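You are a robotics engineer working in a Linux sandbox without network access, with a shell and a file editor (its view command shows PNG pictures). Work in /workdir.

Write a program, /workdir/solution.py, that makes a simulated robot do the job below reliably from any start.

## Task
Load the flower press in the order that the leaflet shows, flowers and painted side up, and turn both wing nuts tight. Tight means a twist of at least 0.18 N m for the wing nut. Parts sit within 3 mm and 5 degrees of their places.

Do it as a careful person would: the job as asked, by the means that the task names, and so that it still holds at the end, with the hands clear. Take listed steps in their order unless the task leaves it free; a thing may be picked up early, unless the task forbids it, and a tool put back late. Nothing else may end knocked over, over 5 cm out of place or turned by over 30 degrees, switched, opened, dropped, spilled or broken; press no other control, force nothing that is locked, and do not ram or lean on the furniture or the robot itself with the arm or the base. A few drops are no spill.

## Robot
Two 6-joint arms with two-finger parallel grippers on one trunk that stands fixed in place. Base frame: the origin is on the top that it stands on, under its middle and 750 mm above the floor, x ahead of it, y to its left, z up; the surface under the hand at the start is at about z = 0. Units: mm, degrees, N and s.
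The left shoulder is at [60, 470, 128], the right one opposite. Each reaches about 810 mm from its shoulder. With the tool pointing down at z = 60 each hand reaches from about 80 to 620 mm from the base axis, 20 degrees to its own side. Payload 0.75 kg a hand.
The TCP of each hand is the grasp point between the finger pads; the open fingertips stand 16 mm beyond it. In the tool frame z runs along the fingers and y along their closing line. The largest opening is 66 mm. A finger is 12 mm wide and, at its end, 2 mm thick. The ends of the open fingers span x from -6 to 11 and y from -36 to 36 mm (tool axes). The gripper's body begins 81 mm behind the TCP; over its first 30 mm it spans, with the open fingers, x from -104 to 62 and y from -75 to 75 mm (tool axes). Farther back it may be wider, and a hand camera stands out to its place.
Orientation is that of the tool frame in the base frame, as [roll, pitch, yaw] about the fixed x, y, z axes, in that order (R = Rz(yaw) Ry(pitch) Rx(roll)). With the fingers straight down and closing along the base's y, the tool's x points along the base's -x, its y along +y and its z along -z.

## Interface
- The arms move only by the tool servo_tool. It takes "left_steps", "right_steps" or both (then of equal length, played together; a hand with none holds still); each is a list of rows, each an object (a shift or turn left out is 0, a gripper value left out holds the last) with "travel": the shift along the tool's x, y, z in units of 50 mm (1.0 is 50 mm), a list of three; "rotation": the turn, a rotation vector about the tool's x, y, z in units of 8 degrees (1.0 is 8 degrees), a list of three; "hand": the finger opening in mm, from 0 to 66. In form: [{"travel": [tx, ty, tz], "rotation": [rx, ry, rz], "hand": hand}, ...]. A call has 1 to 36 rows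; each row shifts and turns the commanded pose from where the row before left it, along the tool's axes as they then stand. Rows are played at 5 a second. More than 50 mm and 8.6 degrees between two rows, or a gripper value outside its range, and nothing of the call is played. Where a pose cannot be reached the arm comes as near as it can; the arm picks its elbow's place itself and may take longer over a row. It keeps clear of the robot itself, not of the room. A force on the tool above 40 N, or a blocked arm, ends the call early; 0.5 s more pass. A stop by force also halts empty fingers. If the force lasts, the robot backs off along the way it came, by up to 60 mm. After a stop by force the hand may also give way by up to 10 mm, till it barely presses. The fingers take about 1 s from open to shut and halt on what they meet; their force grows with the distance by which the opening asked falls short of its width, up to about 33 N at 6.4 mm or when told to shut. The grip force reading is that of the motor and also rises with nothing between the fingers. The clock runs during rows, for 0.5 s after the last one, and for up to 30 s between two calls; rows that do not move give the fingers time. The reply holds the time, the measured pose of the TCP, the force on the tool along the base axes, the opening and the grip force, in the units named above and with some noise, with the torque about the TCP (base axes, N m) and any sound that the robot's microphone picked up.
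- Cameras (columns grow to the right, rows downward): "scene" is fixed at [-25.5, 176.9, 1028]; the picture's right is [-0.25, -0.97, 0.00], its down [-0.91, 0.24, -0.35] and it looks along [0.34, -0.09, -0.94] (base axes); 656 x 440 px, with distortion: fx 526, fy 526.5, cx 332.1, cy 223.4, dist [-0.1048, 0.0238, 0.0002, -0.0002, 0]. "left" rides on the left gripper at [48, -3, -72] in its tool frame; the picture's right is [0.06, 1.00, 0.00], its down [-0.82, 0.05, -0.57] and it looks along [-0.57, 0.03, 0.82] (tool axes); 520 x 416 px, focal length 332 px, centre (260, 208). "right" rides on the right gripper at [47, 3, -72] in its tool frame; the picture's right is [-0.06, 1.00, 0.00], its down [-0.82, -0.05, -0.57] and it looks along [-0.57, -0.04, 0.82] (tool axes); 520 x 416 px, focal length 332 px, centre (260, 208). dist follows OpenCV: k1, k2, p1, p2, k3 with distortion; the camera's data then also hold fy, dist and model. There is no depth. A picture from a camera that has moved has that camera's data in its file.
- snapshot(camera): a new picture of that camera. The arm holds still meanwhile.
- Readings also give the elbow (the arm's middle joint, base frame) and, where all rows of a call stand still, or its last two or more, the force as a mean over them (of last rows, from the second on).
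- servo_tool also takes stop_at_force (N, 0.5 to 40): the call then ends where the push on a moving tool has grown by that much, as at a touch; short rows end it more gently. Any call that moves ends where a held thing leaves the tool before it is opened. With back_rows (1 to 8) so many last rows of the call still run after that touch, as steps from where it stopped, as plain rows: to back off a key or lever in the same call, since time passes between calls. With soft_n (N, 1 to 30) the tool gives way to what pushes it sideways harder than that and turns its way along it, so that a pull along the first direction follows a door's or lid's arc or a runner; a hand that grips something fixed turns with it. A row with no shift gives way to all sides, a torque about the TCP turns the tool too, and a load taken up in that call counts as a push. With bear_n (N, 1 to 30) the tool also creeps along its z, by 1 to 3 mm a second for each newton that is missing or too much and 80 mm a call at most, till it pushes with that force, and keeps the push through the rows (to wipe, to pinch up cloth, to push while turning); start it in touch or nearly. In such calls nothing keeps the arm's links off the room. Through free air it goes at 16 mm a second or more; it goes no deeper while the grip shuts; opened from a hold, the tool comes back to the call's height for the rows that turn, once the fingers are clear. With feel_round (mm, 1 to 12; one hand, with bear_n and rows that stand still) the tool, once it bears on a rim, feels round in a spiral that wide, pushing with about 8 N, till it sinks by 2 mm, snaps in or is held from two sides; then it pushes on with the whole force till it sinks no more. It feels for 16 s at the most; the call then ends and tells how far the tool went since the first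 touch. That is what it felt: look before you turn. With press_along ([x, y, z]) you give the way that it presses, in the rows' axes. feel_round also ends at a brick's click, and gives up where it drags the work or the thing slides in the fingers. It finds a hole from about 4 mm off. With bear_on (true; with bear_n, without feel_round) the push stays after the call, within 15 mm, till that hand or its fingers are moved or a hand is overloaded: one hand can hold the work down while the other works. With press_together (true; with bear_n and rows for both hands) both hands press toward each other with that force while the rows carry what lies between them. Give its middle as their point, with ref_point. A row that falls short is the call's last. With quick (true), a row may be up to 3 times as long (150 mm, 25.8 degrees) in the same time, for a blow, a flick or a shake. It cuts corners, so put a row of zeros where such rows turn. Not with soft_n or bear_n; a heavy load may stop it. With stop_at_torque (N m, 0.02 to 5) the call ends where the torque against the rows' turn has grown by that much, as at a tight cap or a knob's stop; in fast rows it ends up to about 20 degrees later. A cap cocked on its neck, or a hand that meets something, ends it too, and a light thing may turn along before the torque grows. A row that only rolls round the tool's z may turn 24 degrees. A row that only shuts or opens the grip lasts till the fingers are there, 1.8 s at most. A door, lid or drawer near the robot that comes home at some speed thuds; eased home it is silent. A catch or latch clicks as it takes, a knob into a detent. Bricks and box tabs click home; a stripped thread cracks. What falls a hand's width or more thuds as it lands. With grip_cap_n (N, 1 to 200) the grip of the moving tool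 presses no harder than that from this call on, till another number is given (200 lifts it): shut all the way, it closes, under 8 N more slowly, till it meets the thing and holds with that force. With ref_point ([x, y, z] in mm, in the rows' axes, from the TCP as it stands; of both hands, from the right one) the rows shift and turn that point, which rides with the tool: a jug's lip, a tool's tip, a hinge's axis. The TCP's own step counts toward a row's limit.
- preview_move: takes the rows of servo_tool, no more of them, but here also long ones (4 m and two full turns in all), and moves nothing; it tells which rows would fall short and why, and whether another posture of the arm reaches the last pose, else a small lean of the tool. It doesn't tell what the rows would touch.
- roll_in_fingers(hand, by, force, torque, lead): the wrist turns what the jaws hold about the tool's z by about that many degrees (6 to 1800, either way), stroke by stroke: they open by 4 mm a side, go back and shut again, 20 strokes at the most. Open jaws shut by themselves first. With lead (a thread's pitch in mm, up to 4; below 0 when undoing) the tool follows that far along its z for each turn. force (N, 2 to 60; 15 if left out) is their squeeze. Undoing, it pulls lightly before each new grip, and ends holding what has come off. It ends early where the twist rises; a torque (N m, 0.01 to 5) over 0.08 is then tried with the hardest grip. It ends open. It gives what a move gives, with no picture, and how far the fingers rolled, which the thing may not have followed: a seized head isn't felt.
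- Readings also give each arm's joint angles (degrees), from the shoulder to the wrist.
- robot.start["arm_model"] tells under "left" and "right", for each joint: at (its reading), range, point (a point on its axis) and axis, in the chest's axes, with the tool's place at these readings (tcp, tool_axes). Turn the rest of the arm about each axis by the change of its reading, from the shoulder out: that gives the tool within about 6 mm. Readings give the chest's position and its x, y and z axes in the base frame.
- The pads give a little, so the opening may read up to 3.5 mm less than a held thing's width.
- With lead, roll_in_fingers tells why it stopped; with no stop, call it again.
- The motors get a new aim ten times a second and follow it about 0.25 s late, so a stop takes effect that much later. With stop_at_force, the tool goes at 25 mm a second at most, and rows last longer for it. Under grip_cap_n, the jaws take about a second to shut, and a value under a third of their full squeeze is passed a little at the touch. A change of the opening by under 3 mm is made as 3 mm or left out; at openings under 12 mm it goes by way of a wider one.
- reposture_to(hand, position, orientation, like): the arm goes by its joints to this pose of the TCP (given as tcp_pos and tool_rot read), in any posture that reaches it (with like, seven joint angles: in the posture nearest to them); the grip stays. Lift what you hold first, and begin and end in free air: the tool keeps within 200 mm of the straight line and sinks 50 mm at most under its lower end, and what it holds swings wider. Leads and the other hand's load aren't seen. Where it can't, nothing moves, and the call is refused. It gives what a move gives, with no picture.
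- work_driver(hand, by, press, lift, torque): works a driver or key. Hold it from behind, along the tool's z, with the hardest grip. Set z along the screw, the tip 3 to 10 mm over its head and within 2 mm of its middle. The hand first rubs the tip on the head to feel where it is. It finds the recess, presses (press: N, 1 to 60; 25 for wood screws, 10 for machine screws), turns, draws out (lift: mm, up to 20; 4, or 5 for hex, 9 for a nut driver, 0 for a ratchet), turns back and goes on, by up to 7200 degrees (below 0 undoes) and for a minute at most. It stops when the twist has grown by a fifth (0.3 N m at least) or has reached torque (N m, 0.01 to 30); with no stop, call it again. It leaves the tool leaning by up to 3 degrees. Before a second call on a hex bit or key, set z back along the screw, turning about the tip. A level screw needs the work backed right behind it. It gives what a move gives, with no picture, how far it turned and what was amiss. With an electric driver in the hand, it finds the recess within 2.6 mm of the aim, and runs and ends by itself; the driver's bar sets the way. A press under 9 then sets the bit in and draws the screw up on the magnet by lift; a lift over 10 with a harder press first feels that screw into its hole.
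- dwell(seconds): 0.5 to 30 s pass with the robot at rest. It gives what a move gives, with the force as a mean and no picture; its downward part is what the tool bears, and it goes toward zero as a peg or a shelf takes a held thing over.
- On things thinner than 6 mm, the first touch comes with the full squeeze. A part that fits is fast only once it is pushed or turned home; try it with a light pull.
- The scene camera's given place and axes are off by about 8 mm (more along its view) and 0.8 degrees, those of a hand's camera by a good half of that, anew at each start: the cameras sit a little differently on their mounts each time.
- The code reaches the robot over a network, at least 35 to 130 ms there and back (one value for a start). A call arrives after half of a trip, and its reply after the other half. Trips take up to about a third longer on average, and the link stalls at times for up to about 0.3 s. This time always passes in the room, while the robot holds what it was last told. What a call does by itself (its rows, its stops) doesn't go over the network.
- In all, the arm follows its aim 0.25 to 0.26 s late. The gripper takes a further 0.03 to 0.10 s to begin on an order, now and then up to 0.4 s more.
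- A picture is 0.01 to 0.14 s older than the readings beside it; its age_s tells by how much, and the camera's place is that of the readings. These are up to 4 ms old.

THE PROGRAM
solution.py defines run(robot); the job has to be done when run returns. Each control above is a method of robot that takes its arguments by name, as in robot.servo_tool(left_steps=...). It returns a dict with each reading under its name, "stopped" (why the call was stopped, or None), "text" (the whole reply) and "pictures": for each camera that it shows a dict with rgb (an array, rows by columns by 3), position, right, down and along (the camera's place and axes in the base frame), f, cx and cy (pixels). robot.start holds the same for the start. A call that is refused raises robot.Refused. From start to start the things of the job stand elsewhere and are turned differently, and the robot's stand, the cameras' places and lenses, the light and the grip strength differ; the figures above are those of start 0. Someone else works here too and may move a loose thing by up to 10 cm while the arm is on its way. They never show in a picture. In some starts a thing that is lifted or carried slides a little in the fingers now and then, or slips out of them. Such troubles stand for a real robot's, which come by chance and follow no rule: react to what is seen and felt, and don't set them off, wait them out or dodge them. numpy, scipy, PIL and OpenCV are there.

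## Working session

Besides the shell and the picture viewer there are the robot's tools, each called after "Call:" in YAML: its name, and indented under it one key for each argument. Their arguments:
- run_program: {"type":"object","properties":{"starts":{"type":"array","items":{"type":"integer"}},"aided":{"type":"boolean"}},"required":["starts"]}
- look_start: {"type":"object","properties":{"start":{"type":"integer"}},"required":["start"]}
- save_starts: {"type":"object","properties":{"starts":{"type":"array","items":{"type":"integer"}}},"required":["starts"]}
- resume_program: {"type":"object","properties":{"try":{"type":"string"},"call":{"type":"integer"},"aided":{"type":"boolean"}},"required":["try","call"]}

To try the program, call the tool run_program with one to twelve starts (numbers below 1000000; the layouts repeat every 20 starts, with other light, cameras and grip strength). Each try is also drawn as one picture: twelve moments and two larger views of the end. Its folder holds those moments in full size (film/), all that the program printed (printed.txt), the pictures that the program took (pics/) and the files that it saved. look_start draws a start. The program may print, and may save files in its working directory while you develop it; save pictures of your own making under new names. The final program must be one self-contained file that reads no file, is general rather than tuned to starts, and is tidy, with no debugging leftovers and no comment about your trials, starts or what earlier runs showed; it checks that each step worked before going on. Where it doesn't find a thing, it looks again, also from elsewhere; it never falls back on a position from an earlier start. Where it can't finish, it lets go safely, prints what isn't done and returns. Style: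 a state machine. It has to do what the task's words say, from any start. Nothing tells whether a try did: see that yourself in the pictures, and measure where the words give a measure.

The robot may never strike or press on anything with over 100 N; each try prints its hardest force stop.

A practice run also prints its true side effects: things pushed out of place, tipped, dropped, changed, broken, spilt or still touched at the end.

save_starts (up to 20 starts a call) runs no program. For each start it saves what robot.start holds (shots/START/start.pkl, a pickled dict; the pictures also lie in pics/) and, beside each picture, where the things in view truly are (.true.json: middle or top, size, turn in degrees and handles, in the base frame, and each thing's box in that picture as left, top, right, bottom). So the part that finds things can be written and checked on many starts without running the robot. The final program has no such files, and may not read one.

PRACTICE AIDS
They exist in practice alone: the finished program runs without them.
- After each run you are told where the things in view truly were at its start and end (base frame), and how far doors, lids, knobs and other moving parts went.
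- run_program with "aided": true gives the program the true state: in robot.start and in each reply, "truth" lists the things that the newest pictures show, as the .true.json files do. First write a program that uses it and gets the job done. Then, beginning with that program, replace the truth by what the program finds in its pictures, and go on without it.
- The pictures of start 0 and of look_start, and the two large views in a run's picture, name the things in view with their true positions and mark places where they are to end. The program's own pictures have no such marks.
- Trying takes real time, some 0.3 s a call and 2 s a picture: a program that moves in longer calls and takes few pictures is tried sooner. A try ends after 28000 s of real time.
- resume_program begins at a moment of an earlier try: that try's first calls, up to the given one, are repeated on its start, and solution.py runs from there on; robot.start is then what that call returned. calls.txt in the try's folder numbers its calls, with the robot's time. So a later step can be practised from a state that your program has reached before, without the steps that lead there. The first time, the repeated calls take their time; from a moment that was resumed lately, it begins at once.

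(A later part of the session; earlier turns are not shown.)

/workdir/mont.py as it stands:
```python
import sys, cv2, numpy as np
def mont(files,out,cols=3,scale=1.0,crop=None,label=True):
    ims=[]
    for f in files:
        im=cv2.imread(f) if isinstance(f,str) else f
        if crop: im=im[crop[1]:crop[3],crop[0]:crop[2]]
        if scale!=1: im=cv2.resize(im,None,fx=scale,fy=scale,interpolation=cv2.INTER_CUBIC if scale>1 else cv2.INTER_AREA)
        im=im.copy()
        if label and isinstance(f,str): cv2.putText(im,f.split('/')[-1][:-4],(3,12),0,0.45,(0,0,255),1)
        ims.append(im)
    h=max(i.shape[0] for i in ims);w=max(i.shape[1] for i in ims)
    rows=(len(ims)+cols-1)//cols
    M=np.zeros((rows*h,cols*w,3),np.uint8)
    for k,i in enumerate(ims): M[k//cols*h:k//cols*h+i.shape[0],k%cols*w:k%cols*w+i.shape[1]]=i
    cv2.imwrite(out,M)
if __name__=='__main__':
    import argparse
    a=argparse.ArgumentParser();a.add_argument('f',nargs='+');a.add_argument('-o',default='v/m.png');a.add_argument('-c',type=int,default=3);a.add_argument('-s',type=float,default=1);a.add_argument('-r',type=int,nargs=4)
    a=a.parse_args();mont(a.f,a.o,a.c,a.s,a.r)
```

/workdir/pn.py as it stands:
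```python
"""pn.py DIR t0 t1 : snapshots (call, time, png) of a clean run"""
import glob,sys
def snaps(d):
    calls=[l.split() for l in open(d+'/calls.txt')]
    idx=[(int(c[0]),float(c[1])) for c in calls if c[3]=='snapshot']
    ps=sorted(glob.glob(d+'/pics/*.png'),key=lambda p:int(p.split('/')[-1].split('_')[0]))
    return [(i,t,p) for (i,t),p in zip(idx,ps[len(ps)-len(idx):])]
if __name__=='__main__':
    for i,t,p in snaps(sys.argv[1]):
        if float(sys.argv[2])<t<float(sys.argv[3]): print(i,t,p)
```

```bash
cd /workdir; python3 mont.py runs/063_start221/pics/{842,852,865,871,880,884}_right.png -c 3 -s 0.8 -o v/m.png; cat src/g_nuts.py; cat runs/063_start216/printed.txt | tail -30
```

```text
    # Wing nuts

    def glints(self, view):
        """Where a view shows brass other than on the bolts, be it on the table or on the press."""
        spots = []
        for z in (8.0, BASE_TOP + self.stack + 8):
            bolts = [view.on_level(view.pixels(self.bolt(end, BOLT_TOP - BASE_TOP)[:3, 3]), z)
                     for end in (1, -1) if self.covered[end < 0] > THICKNESS["nut"]]
            for spot in view.brass_spots(z):
                if (self.on_stack(spot) == (z > 8) and self.link.clear(spot, 0)
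                        and all(np.linalg.norm(spot - bolt) > 25 for bolt in bolts)
                        and np.linalg.norm((spot - view.arm.chain.shoulder)[:2]) < 620):
                    spots.append(spot)
        return spots

    def find_nut(self, hand):
        """The pose of a loose nut, measured from two sides, and a view of it from above."""
        tried = []
        for overview in itertools.chain([None], hand.sweep([(370, 420), (540, 400), (540, 260)], 300, 10)):
            hand.glints = self.glints(overview) if overview else hand.glints
            while hand.glints:
                spot = hand.glints.pop(0)
                if any(np.linalg.norm(spot - other) < 20 for other in tried):
                    continue
                tried.append(spot)
                views = [hand.view_from(spot, hand.outward(spot), 170, pitch) for pitch in (-10, 22)][::-1]
                near = sorted(self.glints(views[0]), key=lambda seen: np.linalg.norm(seen - spot)) if all(views) else []
                hand.glints[:0] = near
                if near and np.linalg.norm(near[0] - spot) < 30:
                    poses = [flat(*near[0], yaw) @ turn(Y, lean) @ turn(Z, roll) @ shift(z=-NUT_MIDDLE)
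                             for lean, roll in NUT_RESTS for yaw in range(0, 360 if lean else 180, 10)]
                    fit = locate_nut(views, nut_outline, poses, np.array([X, Y]), (6, 6, 6, 10, 15, 10))
                    self.hook("nut", hand, fit, views)
                    if fit.good(0.65, 50) and fit.pose[2, 3] < BOLT_TOP - 3:
                        return fit.pose, views[0]
        return None, None

    def nut_grasp(self, hand, point, across, down, depth, opening, floor):
        """The pose within reach, pointing nearest to down, that has a point between the pads; None if there is none."""
        for lean in (0, -10, 10, -20, 20, -30, 30):
            grasps = [above_floor(astride(point, s * across, rot(across * lean) @ down, depth), opening, floor)
                      for s in (1, -1)]
            grasps = [grasp for grasp in grasps if hand.reaches(grasp) and hand.reaches(shift(z=25) @ grasp)]
            if grasps:
                return min(grasps, key=lambda grasp: abs(hand.solve(grasp)[5]))
        return None

    def seize_nut(self, hand, nut, grasp, opening, width, force=200):
        """Takes a nut in this pose after a last look, and lifts it; returns its pose in the tool's frame."""
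        hand.travel(shift(z=25) @ grasp, height=grasp[2, 3] + 50, step=25, hand=OPEN, rest=2)
        view = hand.look()
        fit = triangulate([view], nut_outline, nut, (3, 3, 1.5, 3, 3, 3), (14, 9, 6, 4, 3, 2))
        self.hook("before", hand, view, fit, nut)
        if not fit.good(0.5, 25):
            raise Trouble("the wing nut is not where it was")
        move = shift(*(fit.pose - nut)[:2, 3])
        hand.grip(opening)
        hand.touch_down(move @ grasp, 21, (1.3, 1.5, 5))
        held = inv(hand.pose) @ move @ nut
        self.hook("landed", hand, untwist(inv(move @ grasp) @ hand.pose), hand.link.reply[hand.side + "_wrist_force"])
        hand.take("wing nut", width, force)
        self.hook("gripped", hand, width, held, hand.opening)
        hand.move(shift(z=25) @ grasp, step=10, rest=2)
        if not hand.holds:
            raise Trouble("the wing nut has slipped out")
        return held

    def take_by_hub(self, hand, nut, view):
        """Takes a lying nut by its hub's faces, with a finger between the wings; None if there is no room for that."""
        hub, across = apply(nut, Z * HUB_MIDDLE), unit(nut[:3, 2] * [1, 1, 0])
        way = flat(*hub[:2], TRAY_RIM, np.degrees(np.arctan2(across[1], across[0])))
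        tray, table = (view.share(view.colour(name), way, 36, 12)[0] for name in ("tray", "plain"))
        floor, on_tray = hub[2] - 4, tray > 0.1 and (table < 0.04 or hub[2] > HUB_R + TRAY_FLOOR - 2)
        self.hook("room", hand, hub, tray, table, view.share(view.colour("tray"), way, 21, 10)[0])
        if on_tray and table > 0.04:
            floor = TRAY_RIM + 0.5
        elif not on_tray and view.share(view.colour("tray"), way, 21, 10)[0] > 0.06:
            return None
        grasp = self.nut_grasp(hand, hub, across, -nut[:3, 0] * np.sign(nut[2, 0]), 11, 21, floor)
        return None if grasp is None else self.seize_nut(hand, nut, grasp, 21, 12.5, 12)

    def take_by_wings(self, hand, nut, force):
        """Takes a nut by its wing tips; returns its pose in the tool's frame if it is fit to go onto a bolt."""
        floor = apply(nut, np.vstack(nut_bodies()))[:, 2].min()
        down = -nut[:3, 2] if tilt(nut) < 30 else -Z
        grasp = self.nut_grasp(hand, nut[:3, 3], nut[:3, 1], down, 4, 48, floor + 1.5 * (tilt(nut) < 45))
        if grasp is None:
            raise Trouble("a wing nut lies out of reach")
        held = self.seize_nut(hand, nut, grasp, 48, NUT_SPAN - 0.5, force)
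        return self.nut_in_hand(hand, held)

    def nut_in_hand(self, hand, held):
        """Measures a nut held by its wing tips near this pose; None if it sits askew or is not to be seen."""
        view = hand.look()
        held = shift(y=-held[1, 3]) @ held @ turn(Z, 180 * (held[1, 1] < 0))
        fit = view.held("nut", held, (2, 1, 2, 6, 10, 4))
        self.hook("held", hand, view, fit)
        return fit.pose if fit.good(0.6, 25) and tilt(fit.pose) > 165 else None

    def lay_aside(self, hand, nut, view):
        """Lays the nut just taken from this pose on the barest ground near by."""
        ways = [shift(*rot(Z * (hand.outward(nut[:3, 3]) + swing)) @ X * 45) for swing in range(60, 301, 20)]
        place = hand.taken_from
        way = min(ways, key=lambda way: view.clutter(way @ shift(*nut[:3, 3]), 40, 40) + 9 * (not hand.reaches(way @ place))
                  + 9 * (1 - view.share(view.free, way @ shift(*nut[:3, 3]), 40, 40)[1]))
        hand.move(way @ hand.pose, way @ shift(z=5) @ place, step=12, rest=2)
        hand.let_go(56)
        hand.back_out(70)
        hand.glints.insert(0, apply(way @ nut, Z * NUT_MIDDLE))

    def hand_over(self, giver, held):
        """Passes a nut held by its hub to the other hand, which takes it by its wing tips; returns how it holds it."""
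        taker, meeting = giver.other, pointing_down((WORK_X, giver.sign * 125, 110), giver.sign * 55, -40)
        wings, lean = np.sign(held[1, 2]), 0.7 * np.degrees(np.arcsin(held[2, 2]))
        held = (shift(PAD_X, 0, 11) @ turn(X, wings * lean)
                @ frame(np.c_[Z * wings, X, Y * wings], Y * -wings * HUB_MIDDLE))
        giver.travel(meeting @ frame(np.diag([wings, -wings, -1]), (PAD_X, 0, 4)) @ inv(held), step=25, rest=2)
        if not giver.holds:
            raise Trouble("the wing nut has slipped out")
        nut = giver.pose @ held
        taker.travel(meeting @ shift(z=-45), height=110, hand=OPEN, rest=3)
        for _ in range(10):
            view = taker.look()
            poses = [nut @ turn(Z, yaw) @ turn(Y, lean) @ turn(X, roll)
                     for yaw in range(-36, 37, 9) for lean in range(-18, 19, 9) for roll in range(-24, 25, 12)]
            fit = locate_nut([view], wings_outline, poses, view.camera[:3, :2].T, (5, 5, 4, 6, 6, 8))
            self.hook("pass", taker, view, fit, nut)
            nut = fit.pose if fit.good(0.7, 20) else nut
            grasp = astride(nut[:3, 3], nut[:3, 1] * np.sign(nut[:3, 1] @ meeting[:3, 1]), -nut[:3, 2], 4)
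            if (abs(untwist(inv(grasp) @ taker.pose)) < (2.5, 4, 3, 9, 9, 9)).all():
                break
            if taker.reaches(grasp):
                taker.hover(grasp, (2, 3, 2.5))
            else:
                was = giver.pose
                giver.move(meeting @ inv(grasp) @ was, step=12, rest=2)
                nut = giver.pose @ inv(was) @ nut
        else:
            raise Trouble("the hands do not line up")
        held = inv(taker.pose) @ nut
        taker.take("wing nut", NUT_SPAN - 0.5)
        taker.taken_from = pointing_down((130, taker.sign * 170, 4 + THICKNESS["nut"]), 0)
        giver.let_go(44)
        giver.move(giver.pose @ shift(z=-60), step=12)
        taker.move(pointing_down((WORK_X, taker.sign * 20, 140), 0), step=25, rest=2)
        return self.nut_in_hand(taker, held)

    def hold_press(self, hand, end):
        """Presses the closed fingertips onto the corner of the base at this end."""
        corner = self.bolt(end) @ shift(end * 27, hand.sign * 32)
        pose = corner @ pointing_down((0, 0, 0), -hand.sign * 90, -35) @ shift(*-FINGER[2])
        hand.travel(shift(0, hand.sign * 30, 60) @ pose, height=70, hand=0.0)
        hand.hover(shift(z=9) @ pose, (2, 2, 4))
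        hand.sink(23, rows=6)
        self.hook("pressing", hand, pose)
        if abs((hand.pose - pose)[2, 3]) > 6.5:
            raise Trouble("the fingertips have missed the base")

    def nut_on(self, hand, end):
        """Looks from above at the nut on a bolt; returns its pose, or None if there is none."""
        for swing in (0, 50, -50):
            spot = self.bolt(end)[:3, 3]
            above = flat(*spot[:2], TRAVEL_Z + 12, hand.outward(spot))
            hand.travel(above @ pointing_down(-15 * X, swing), hand=OPEN, rest=2)
            view = hand.look()
            self.base_in(view, search=False)
            top = self.bolt(end, BOLT_TOP + 7 - BASE_TOP)
            fit = locate_nut([view], nut_outline, [top @ turn(Z, yaw) for yaw in range(0, 180, 10)], np.array([X, Y]),
                             (3, 3, 3, 0.5, 0.5, 8))
            self.hook("nut", hand, fit, [view])
            if (fit.good(0.72, 25) and np.linalg.norm((fit.pose - top)[:3, 3]) < 16
                    and view.share(view.colour("brass"), fit.pose, 3, NUT_SPAN - 4)[0] > 0.2):
                return fit.pose
        return None

    def seat(self, end):
        """The height of a nut's wing tips once it is tight."""
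        return BASE_TOP + self.stack + self.covered[end < 0] + 0.5

    def nut_between(self, hand, nut):
        """Measures a nut on its bolt that was last known in this pose between the open fingers; None if it is not there."""
        view = hand.look()
        starts = [levelled(nut, nut[2, 3], heading(nut)) @ turn(Z, yaw) for yaw in range(-32, 33, 8)]
        fit = locate_nut([view], nut_outline, starts, 0.4 * np.array([X, Y]), (2, 2, 1.5, 0.5, 0.5, 8))
        self.hook("meet", hand, view, fit, nut)
        return fit.pose if fit.good(0.62, 25) else None

    def meet_nut(self, hand, nut, end):
        """Brings the open fingertips beside a nut's hub, clear of its washer; returns the nut's pose, or None."""
        lowest = 1 - np.clip(nut[2, 3] - self.seat(end) - 1.5, 0, 3)
        for _ in range(6):
            x, y, z = (inv(hand.pose) @ nut)[:3, 3]
            if np.hypot(x, y) > 3.6 or z > 12:
                if z < 15:
                    hand.back_out(nut[2, 3] + TIP_Z + 12)
                across = heading(levelled(nut @ turn(Z, 90), 0, hand.outward(nut[:3, 3]) + 10))
                hand.touch_down(pointing_down((*nut[:2, 3], nut[2, 3] + lowest + 3), across), TIP_Z + 8, (1.5, 1.5, 5))
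            elif lowest < z < FORK_SHALLOW:
                return nut
            else:
                hand.sink(z - lowest - 1.5, rows=1)
                hand.ease()
            nut = self.nut_between(hand, nut)
            if nut is None:
                break
        return None

    def stroke_nut(self, hand, nut, end):
        """Turns a nut through one stroke of the wrist; returns its new pose if that is seen, and the last twist."""
        start = wrap(hand.q[5] + heading(hand.pose) - heading(nut) + 90 + FORK_PLAY - FORK_SLACK, 180)
        sweep, turned, twists = 150 - start, 0.0, [0.0]
        rows = hand.roll(start - hand.q[5]) + [{"hand": FORK}]
        if self.turned[end] + sweep - FORK_SLACK < FREE_RUN:
            turned = sweep
            stopped = hand.play(rows + hand.roll(sweep), stop_at_torque=0.3, grip_cap_n=200)
        else:
            stopped = hand.play(rows, grip_cap_n=200)
            while (not stopped and twists[-1] < TIGHT and turned < sweep - 5 + 15 * (twists[-1] > 0.15)
                   and (hand.pose - nut)[2, 3] < FORK_SHALLOW + 2):
                step = np.clip((TIGHT + 0.04 - twists[-1]) / 0.014, 7, 23 if self.turned[end] < FULL_RUN else 13)
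                stopped, turned = hand.play(hand.roll(step, 24)), turned + step
                twists.append(self.link.reply[hand.side + "_wrist_torque"][2])
        self.hook("stroke", hand, self.turned[end], turned, twists, stopped, hand.opening)
        self.turned[end] = max(self.turned[end] + turned - FORK_SLACK, FULL_RUN * bool(stopped or max(twists) > 0.25))
        if stopped:
            hand.grip(48)
            raise Trouble("the wrist was stopped while turning a nut")
        nut = flat(*nut[:2, 3], nut[2, 3] - turned / 360 * PITCH, heading(hand.pose) + 90 + FORK_PLAY)
        hand.play([{"hand": 48.0}] + hand.roll(-FORK_PLAY if twists[-1] >= TIGHT or hand.q[5] < 50 else -200))
        return self.nut_between(hand, nut), twists[-1]
The card is in its place.
The lavender is in its place.
The card is in its place.
The fern is in its place.
The card is in its place.
The daisy is in its place.
The card is in its place.
The board is in its place.
The spacer is in its place.
The spacer is in its place.
The washer is in its place.
The washer is in its place.
The nut is in its place.
The nut is in its place.
The near nut is tight: the wrist reads 0.46 N m.
tighten: the left hand cannot reach [177.   7.  41.]
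tighten: the left hand cannot reach [177.   7.  41.]
tighten: the left hand cannot reach [176.   7.  41.]
tighten: the left hand cannot reach [177.   7.  41.]
tighten: the left hand cannot reach [176.   7.  41.]
tighten: the left hand cannot reach [176.   7.  41.]
Not done: tighten a nut, tighten a nut, put the press back
```

View /workdir/v/m.png

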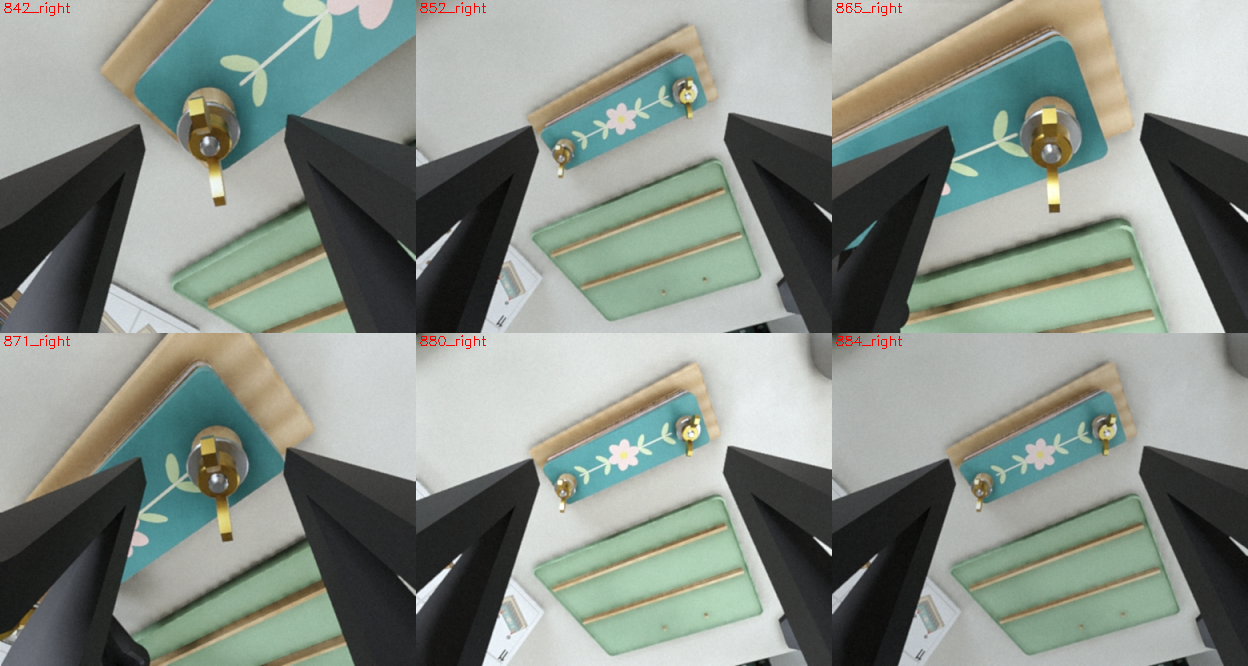

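```bash
cd /workdir; ls src; wc -l src/*; cat t93.py; grep -n "def reaches" -B2 -A30 src/*.py; grep -n "def travel" -A45 src/*.py
```

```text
a_head.py
b_view.py
c_arm.py
d_hand.py
e_job.py
f_plates.py
g_nuts.py
h_states.py
   236 src/a_head.py
   598 src/b_view.py
   328 src/c_arm.py
   117 src/d_hand.py
   174 src/e_job.py
   185 src/f_plates.py
   231 src/g_nuts.py
   197 src/h_states.py
  2066 total
from off import *
from pn import snaps
def calibrated(d,n,side):
    start=pickle.load(open(f'shots/{n}/start.pkl','rb'))
    J=Job(FakeRobot(start)); h=getattr(J,side)
    ps=[p for i,t,p in snaps(d) if side in p]
    assert h.measure_fingers(lview(h,ps[0]))
    for k,p in enumerate(ps[1:7]): h.take_stock(lview(h,p),k<3)
    J.base=flat(270,0,BASE_TOP,0); J.stack=38; J.covered=[31.5,15]
    return J,h
if __name__=='__main__':
    d='runs/059_start208'
    J,h=calibrated(d,208,'right'); print(h.errors,h.white)
    ims=[]
    for a,b in ((487,489),(556,558),(634,637)):
        views=[lview(h,f'{d}/pics/{n}_right.png') for n in (b,a)]
        for v in views: ims.append(cv2.cvtColor((v.colour('brass')*255).astype(np.uint8),cv2.COLOR_GRAY2BGR)[60:220,180:340])
        near=J.glints(views[0]); print(a,b,near,J.glints(views[1]))
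        if not near: continue
        poses=[flat(*near[0],yaw)@turn(Y,lean)@turn(Z,roll)@shift(z=-NUT_MIDDLE) for lean,roll in NUT_RESTS for yaw in range(0,360 if lean else 180,10)]
        fit=locate_nut(views,nut_outline,poses,np.array([X,Y]),(6,6,6,10,15,10))
        print(fit.share,fit.count,None if fit.pose is None else (fit.pose[:3,3],tilt(fit.pose)))
        for v in views:
            if fit.pose is not None: ims.append(draw(v,[(nut_outline,inv(v.camera)@fit.pose)],1)[60:220,180:340])
    mont(ims,'v/m.png',4,2)
src/c_arm.py-62-        return None if q is None else q - self.joint_errors(q - self.errors[:6])
src/c_arm.py-63-
src/c_arm.py:64:    def reaches(self, pose, margin=3.0):
src/c_arm.py-65-        return self.link.clear(apply(pose, HAND_POINTS), 12) and self.chain.margin(self.solve(pose)) > margin
src/c_arm.py-66-
src/c_arm.py-67-    @property
src/c_arm.py-68-    def pose(self):
src/c_arm.py-69-        return self.true_pose(self.q)
src/c_arm.py-70-
src/c_arm.py-71-    @property
src/c_arm.py-72-    def opening(self):
src/c_arm.py-73-        return self.link.reply[self.side + "_gripper_width"]
src/c_arm.py-74-
src/c_arm.py-75-    @property
src/c_arm.py-76-    def upthrust(self):
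src/c_arm.py-77-        return self.link.reply[self.side + "_wrist_force"][2]
src/c_arm.py-78-
src/c_arm.py-79-    def outward(self, position):
src/c_arm.py-80-        """The heading from the shoulder to a place: the wrist's roll is at its middle there."""
src/c_arm.py-81-        way = np.asarray(position)[:2] - self.chain.shoulder[:2]
src/c_arm.py-82-        return np.degrees(np.arctan2(way[1], way[0]))
src/c_arm.py-83-
src/c_arm.py-84-    @property
src/c_arm.py-85-    def command(self):
src/c_arm.py-86-        """The joint readings that the last command would lead to if the joints had no friction."""
src/c_arm.py-87-        command = self.chain.inverse(self.aim, self.q)
src/c_arm.py-88-        return self.q if command is None else command
src/c_arm.py-89-
src/c_arm.py-90-    @property
src/c_arm.py-91-    def friction(self):
src/c_arm.py-92-        return FRICTION + SHOULDER * 0.62 * max(-0.2, self.levers(self.q)[0])
src/c_arm.py-93-
src/c_arm.py-94-    def trim(self, lead, share=1.0):
src/c_arm.py:166:    def travel(self, pose, height=TRAVEL_Z, step=35.0, **options):
src/c_arm.py-167-        """Goes through free air to a pose, by way of a height that clears the bolts and round the leaflet."""
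src/c_arm.py-168-        ways = [self.raised(end, height) for end in (self.pose, pose) if end[2, 3] < height - 15]
src/c_arm.py-169-        if not all(self.link.clear(apply(self.true_pose(q), HAND_POINTS), 10) for q in self.path(ways + [pose], 35)):
src/c_arm.py-170-            start, end = (self.raised(end, max(height, end[2, 3])) for end in (self.pose, pose))
src/c_arm.py-171-            ways = [start, *(shift(min(0, 410 - way[0, 3])) @ way for way in (start, end)), end]
src/c_arm.py-172-        path, lead = self.path(ways + [pose], step), self.command - self.q
src/c_arm.py-173-        changes = np.diff([self.command, *path], axis=0)
src/c_arm.py-174-        if self.follow(path, **options):
src/c_arm.py-175-            raise Trouble(f"the {self.side} arm was stopped on its way")
src/c_arm.py-176-        for change in changes:
src/c_arm.py-177-            lead = np.clip(lead + change, -self.friction, self.friction)
src/c_arm.py-178-        self.trim(lead, 0.75)
src/c_arm.py-179-
src/c_arm.py-180-    def hover(self, pose, within, lever=0.0, rounds=4):
src/c_arm.py-181-        """Brings the arm to rest at a pose in free air with a dying quiver, which takes the friction out.
src/c_arm.py-182-
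src/c_arm.py-183-        It goes on till the miss, in the tool's axes, is small against within (x, y, z); a degree of yaw counts
src/c_arm.py-184-        as lever millimetres.
src/c_arm.py-185-        """
src/c_arm.py-186-        path, goal = self.line(self.q, pose, 20.0), self.solve(pose)
src/c_arm.py-187-        shaking = [goal + size * QUIVER for size in np.linspace(3.2, 1.0, 12) * (-1) ** np.arange(12)] + [goal]
src/c_arm.py-188-        for count in range(rounds):
src/c_arm.py-189-            if self.follow(shaking if count else path + shaking, rest=1):
src/c_arm.py-190-                raise Trouble(f"the {self.side} arm was stopped while lining up")
src/c_arm.py-191-            self.trim(0, 1 / (count + 1.35))
src/c_arm.py-192-            miss = untwist(inv(pose) @ self.pose)
src/c_arm.py-193-            if np.linalg.norm(miss[:3] / within) + lever * abs(miss[5]) / within[1] < 1:
src/c_arm.py-194-                break
src/c_arm.py-195-
src/c_arm.py-196-    def down(self, q):
src/c_arm.py-197-        """The turn of the shoulder alone that lowers the tool by a millimetre; the other joints stay put in it."""
src/c_arm.py-198-        return -SHOULDER / self.chain.jacobian(q)[1][2, 1]
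src/c_arm.py-199-
src/c_arm.py-200-    def sink(self, way, rows=3, shakes=0.0):
src/c_arm.py-201-        """Lowers the tool by the shoulder; shakes of the other joints let a held part find its way sideways."""
src/c_arm.py-202-        start = self.command
src/c_arm.py-203-        change = SHOULDER * (self.q + np.sign(way) * self.friction - start) + way * self.down(self.q)
src/c_arm.py-204-        self.follow([*(start + np.outer(np.arange(1, rows + 1) / rows, change) + shakes), start + change])
src/c_arm.py-205-
src/c_arm.py-206-    def ease(self):
src/c_arm.py-207-        """Takes the drive off the shoulder, so that the tool neither creeps on nor presses."""
src/c_arm.py-208-        self.follow([np.where(SHOULDER, self.q, self.command)])
src/c_arm.py-209-
src/c_arm.py-210-    def approach(self, height):
src/c_arm.py-211-        """Sinks through free air to about this height, and learns from that how hard the shoulder goes."""
```

```bash
cd /workdir; cat src/h_states.py; sed -n 1,64p src/c_arm.py; sed -n 94,165p src/c_arm.py; ls shots
```

```text
# ---------------------------------------------------------------- the state machine

class Job(Bench):
    """Each state is a method that does one step, checks it, and returns the next state."""

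    def __init__(self, robot):
        super().__init__(robot)
        self.parts, self.loose = None, [-1, 1, -1]
        self.studied, self.released = None, False
        self.carrier, self.held, self.nut_tries = self.right, None, 0

    def run(self, state):
        troubles = collections.Counter()
        while state:
            try:
                self.hook("state", None, state.__name__, self)
                state = state()
            except (Trouble, self.link.robot.Refused) as trouble:
                print(f"{state.__name__}: {trouble}")
                self.hook("trouble", None, state.__name__, trouble)
                stage = (len(self.parts or ()), len(self.loose))
                troubles[stage] += 1
                self.clear_hands()
                state = None if troubles[stage] > 5 else self.check_base if self.parts is not None else self.survey
        self.clear_hands()
        print("Not done: " + ", ".join(self.undone()) if self.undone() else "The press is loaded and tight.")

    def clear_hands(self):
        """Lets go safely, and takes both hands away from the work."""
        for hand in self.hands[::-1]:
            for step in (hand.empty, hand.stand_by):
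                try:
                    step()
                except (Trouble, self.link.robot.Refused) as trouble:
                    print(f"clearing the {hand.side} hand: {trouble}")

    def undone(self):
        if self.parts is None:
            return ["everything"]
        return ([f"fit a {kind}" for kind, _ in self.parts] + ["tighten a nut" for _ in self.loose]
                + ["put the press back"] * (self.home is not None and not self.base_near(self.home, 25, 15)))

    def next_step(self):
        if self.parts:
            return self.fetch_nut if self.parts[0][0] == "nut" else self.fit_part
        return self.tighten if self.loose else self.put_back

    def survey(self):
        seen = []
        for hand in self.hands:
            self.use(hand).survey()
            seen.append(self.find_base(hand))
        self.align_arms(seen)
        self.lane = [hand.sign * min(hand.sign * pose[1, 3] - 105 for pose in hand.things.values()) for hand in self.hands]
        return self.read

    def read(self):
        views, middle = [], np.array([630.0, 0, 0])
        for hand, aside in ((self.right, -40), (self.left, 80), (self.right, -90), (self.left, 0), (self.right, 30)):
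            place = np.array([300, hand.sign * 50, 200])
            way = middle + Y * aside - place
            self.use(hand).travel(pointing_down(place, np.degrees(np.arctan2(way[1], way[0])), -45), rest=2)
            views.append(hand.look())
            leaflet, score = locate_leaflet(views)
            order = read_leaflet(views, leaflet) if score > 0.6 else None
            self.hook("leaflet", hand, untwist(leaflet), score, order)
            if score > 0.6:
                self.link.leaflet, middle = leaflet, apply(leaflet, X * 90)
            if order:
                self.parts = [(kind, 0) for kind in order] + list(itertools.product(("spacer", "washer", "nut"), (1, -1)))
                return self.fetch_base
        raise Trouble("the leaflet cannot be read")

    def check_base(self):
        self.find_base(self.left if self.base[1, 3] > 0 else self.right)
        return self.fetch_base if self.parts or self.loose else self.put_back

    def fetch_base(self):
        for slack in np.linspace(1, 1.7, 8) + 0.7 * (self.studied is not None):
            if self.base_near(shift(WORK_X), 12 * slack, 9 * slack) and abs(self.bolt(1)[1, 3]) < 8 * slack:
                return self.study
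            if any(self.covered):
                self.slide_press(levelled(shift(WORK_X), BASE_TOP, heading(self.base)))
            else:
                self.drag_base()
        raise Trouble("the base does not come to the work place")

    def study(self):
        if self.parts and (self.studied is None or not self.base_near(self.studied, 25, 12)):
            self.study_base()
            self.studied = self.base
        return self.check_part if self.parts and (self.stack or self.released) else self.next_step()

    def fit_part(self):
        """Fits the next plate, spacer or washer."""
        kind, end = self.parts[0]
        for hand in (self.left, self.right) if kind in ("card", "spacer") else (self.right, self.left):
            held = (self.pick_ring if end else self.pick_plate)(self.use(hand), kind)
            if held is not None:
                break
        else:
            raise Trouble(f"no loose {kind} is to be seen")
        on_tips = self.thread(hand, kind, held, end)
        self.carrier, self.released = hand, True
        self.release(hand, on_tips, end)
        return self.check_part

    def check_part(self):
        """Counts the next part as fitted if it is seen in its place."""
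        hand, (kind, end) = self.use(self.carrier), self.parts[0]
        there = self.nut_on(hand, end) is not None if kind == "nut" else self.in_place(hand, kind, end)
        released, self.released = self.released, False
        if released and not there and kind != "nut":
            self.push_home(hand, kind, end)
            there = self.in_place(hand, kind, end)
        if released and not there:
            raise Trouble(f"the {kind} is not in its place")
        if there:
            print(f"The {kind} is in its place.")
            if end:
                self.covered[end < 0] += THICKNESS[kind]
            else:
                self.stack += THICKNESS[kind]
            self.parts, self.nut_tries = self.parts[1:], 0
        return self.next_step()

    def fetch_nut(self):
        """Takes an upright nut by its wings and a lying one by its hub; one that lies awkwardly is first laid aside."""
        for hand in sorted((self.right, self.left), key=lambda hand: not hand.glints):
            nut, view = self.find_nut(self.use(hand))
            if nut is not None:
                break
        else:
            raise Trouble("no loose wing nut is to be seen")
        self.carrier, self.nut_tries = hand, self.nut_tries + 1
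        if self.nut_tries > 9:
            raise Trouble("the wing nut cannot be taken")
        if tilt(nut) > 55 and self.nut_tries % 3:
            self.held = self.take_by_hub(hand, nut, view)
            if self.held is not None:
                return self.pass_nut
        self.held = self.take_by_wings(hand, nut, 200 if tilt(nut) < 30 else 6)
        if tilt(nut) < 30 and self.held is not None:
            return self.fit_nut
        self.lay_aside(hand, nut, view)
        return self.fetch_nut

    def pass_nut(self):
        self.held = self.hand_over(self.carrier, self.held)
        self.carrier = self.carrier.other
        if self.held is None:
            raise Trouble("the wing nut sits askew in the fingers")
        return self.fit_nut

    def fit_nut(self):
        hand = self.use(self.carrier)
        self.thread(hand, "nut", self.held, self.parts[0][1])
        self.released, self.turned[self.parts[0][1]] = True, 0.0
        hand.let_go(50)
        hand.back_out()
        return self.check_part

    def tighten(self):
        hand, end, nut = self.right, self.loose[0], None
        hand.stand_by()
        self.hold_press(hand.other, -end)
        for _ in range(22):
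            if nut is None:
                hand.back_out()
                nut = self.nut_on(hand, end)
            if nut is None:
                self.covered[end < 0] -= THICKNESS["nut"]
                self.parts = [("nut", end)]
                raise Trouble("a wing nut is not seen on its bolt")
            nut = self.meet_nut(hand, nut, end)
            if nut is not None:
                nut, torque = self.stroke_nut(hand, nut, end)
                if torque >= TIGHT and nut is not None and abs(nut[2, 3] - self.seat(end)) < 3:
                    print(f"The {'far' if end > 0 else 'near'} nut is tight: the wrist reads {torque:.2f} N m.")
                    self.loose.pop(0)
                    self.clear_hands()
                    return self.check_base
        raise Trouble("a wing nut does not get tight")

    def put_back(self):
        for _ in range(3):
            if self.home is None or self.base_near(self.home, 25, 15):
                return None
            self.slide_press(self.home)
        raise Trouble("the press does not go back to its place")


def run(robot):
    job = Job(robot)
    job.run(job.survey)

# ---------------------------------------------------------------- arms

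class Link:
    """The robot, and its latest readings."""

    def __init__(self, robot):
        self.robot, self.reply, self.leaflet = robot, robot.start, None

    def servo(self, **arguments):
        self.reply = self.robot.servo_tool(**arguments)
        return self.reply["stopped"]

    def clear(self, points, margin):
        """Whether all these points keep this far from the leaflet."""
        if self.leaflet is None:
            return True
        x, y, z = np.atleast_2d(apply(inv(self.leaflet), points)).T
        behind = x > z * np.tan(np.radians(LEAFLET_LEAN)) - margin
        return not (behind & (abs(y) < LEAFLET_WIDTH / 2 + margin) & (z < LEAFLET_HEIGHT + margin)).any()

    def picture(self, side):
        return self.robot.snapshot(camera=side)["pictures"][side]


class Arm:
    """One arm with its camera. It takes true poses and keeps track of the pose last commanded."""

    # The errors: six joint offsets, the sag of shoulder and elbow, the camera's shift and turn on its mount.
    ERROR_SPREAD = np.array([0.7, 1.0, 1.0, 3.0, 3.0, 3.0, 0.5, 0.5, 4.0, 4.0, 8.0, 0.4, 0.4, 0.4])

    def __init__(self, link, side):
        start = link.robot.start
        self.link, self.side, self.sign = link, side, 1 if side == "left" else -1
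        self.chain, self.other, self.watching = Chain(start, side), None, False
        self.aim, self.q = self.chain.tool.copy(), self.chain.home.copy()
        self.nominal_mount = inv(self.chain.tool) @ camera_pose(start["pictures"][side])
        self.errors, self.doubt = np.zeros(14), 15.0
        self.white = np.ones(3, np.float32)
        self.finger_fit, self.sightings = None, []

    # Where the arm is

    @property
    def mount(self):
        return self.nominal_mount @ twist(self.errors[8:])

    def levers(self, q):
        """How much farther out than usual the wrist stands from the shoulder and from the elbow."""
        points = self.chain.forward(q)[2]
        return np.linalg.norm(points[4, :2] - points[[1, 2], :2], axis=1) / 330 - 1

    def joint_errors(self, q):
        return self.errors[:6] + np.r_[0, self.errors[6:8] * self.levers(q), 0, 0, 0]

    def true_pose(self, q):
        return self.chain.pose(q + self.joint_errors(q))

    def solve(self, pose, near=None):
        """The joint readings at which the tool truly has this pose; None if out of reach."""
        q = self.chain.inverse(pose, near)
        return None if q is None else q - self.joint_errors(q - self.errors[:6])

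    def reaches(self, pose, margin=3.0):
    def trim(self, lead, share=1.0):
        """Takes the sag out of the record of the command, knowing how far it must now be leading the joints."""
        command = self.command
        self.aim = self.chain.pose(command + share * (self.q + lead - command))

    # Moving

    def rows(self, poses, step, swing):
        rows = []
        for pose in poses:
            way, about = pose[:3, 3] - self.aim[:3, 3], rotvec(inv(self.aim) @ pose)
            count = int(max(1, np.ceil(np.linalg.norm(way) / step), np.ceil(np.linalg.norm(about) / swing)))
            for _ in range(count):
                travel = self.aim[:3, :3].T @ way / count
                rows.append({"travel": (travel / 50).tolist(), "rotation": (about / count / 8).tolist()})
                self.aim = self.aim @ frame(rot(about / count), travel)
        return rows

    def play(self, rows, **options):
        """Plays rows; returns why they were stopped, or None."""
        stopped = None
        while rows and not stopped:
            stopped = self.link.servo(**{self.side + "_steps": rows[:36]}, **options)
            rows = rows[36:]
        for arm in (self, self.other):
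            read = read_pose(self.link.reply, arm.side)
            arm.q = arm.chain.inverse(read, np.array(self.link.reply[arm.side + "_joint angles"])[Chain.MOVING])
            if stopped:
                arm.aim = read
        return stopped

    def follow(self, joints, step=48.0, swing=8.4, rest=0, hand=None, **options):
        """Commands these joint readings in turn; a watching hand that is in the way steps back first."""
        if self.other.watching and min(gap(self.true_pose(q), self.other.pose) for q in joints) < 15:
            self.other.stand_by(back=True)
        self.watching = False
        rows = self.rows([self.chain.pose(q) for q in joints], step, swing) + [{} for _ in range(rest)]
        if hand is not None:
            rows[0]["hand"] = hand
        return self.play(rows, **options)

    def line(self, start, pose, step):
        """Joint readings along a straight line from the readings start to a true pose."""
        goal = self.solve(pose)
        if self.chain.margin(goal) < 0:
            raise Trouble(f"the {self.side} hand cannot reach {np.round(pose[:3, 3])}")
        a, b = self.chain.pose(start), self.chain.pose(goal)
        count = int(max(1, np.ceil(np.linalg.norm(b[:3, 3] - a[:3, 3]) / step), np.ceil(np.abs(goal - start).max() / 9),
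                        np.ceil(np.linalg.norm(rotvec(inv(a) @ b)) / 7.5)))
        path = []
        for t in np.arange(1, count + 1) / count:
            between = start + t * (goal - start)
            q = self.chain.inverse(frame(self.chain.pose(between)[:3, :3], a[:3, 3] + t * (b - a)[:3, 3]), between)
            path.append(between if self.chain.margin(q) < 0 else q)
        return path

    def path(self, poses, step):
        path = [self.q]
        for pose in poses:
            path += self.line(path[-1], pose, step)
        return path[1:]

    def move(self, *poses, step=35.0, **options):
        return self.follow(self.path(poses, step), **options)

    def raised(self, pose, height):
        """A pose lifted to this height, and drawn toward the shoulder as far as the reach requires."""
        pose = shift(z=height - pose[2, 3]) @ pose
        inward = unit((self.chain.shoulder - pose[:3, 3]) * [1, 1, 0])
        return next((shift(*inward * way) @ pose for way in range(0, 120, 8)
                     if self.reaches(shift(*inward * way) @ pose)), pose)

0
1
10
11
12
13
14
15
16
17
18
19
2
204
207
208
3
4
5
6
7
8
9
```

Call:
save_starts:
  starts: [216]

```text
shots/216: start.pkl, pics/000_scene.true.json, pics/000_right.true.json, pics/000_left.true.json
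```

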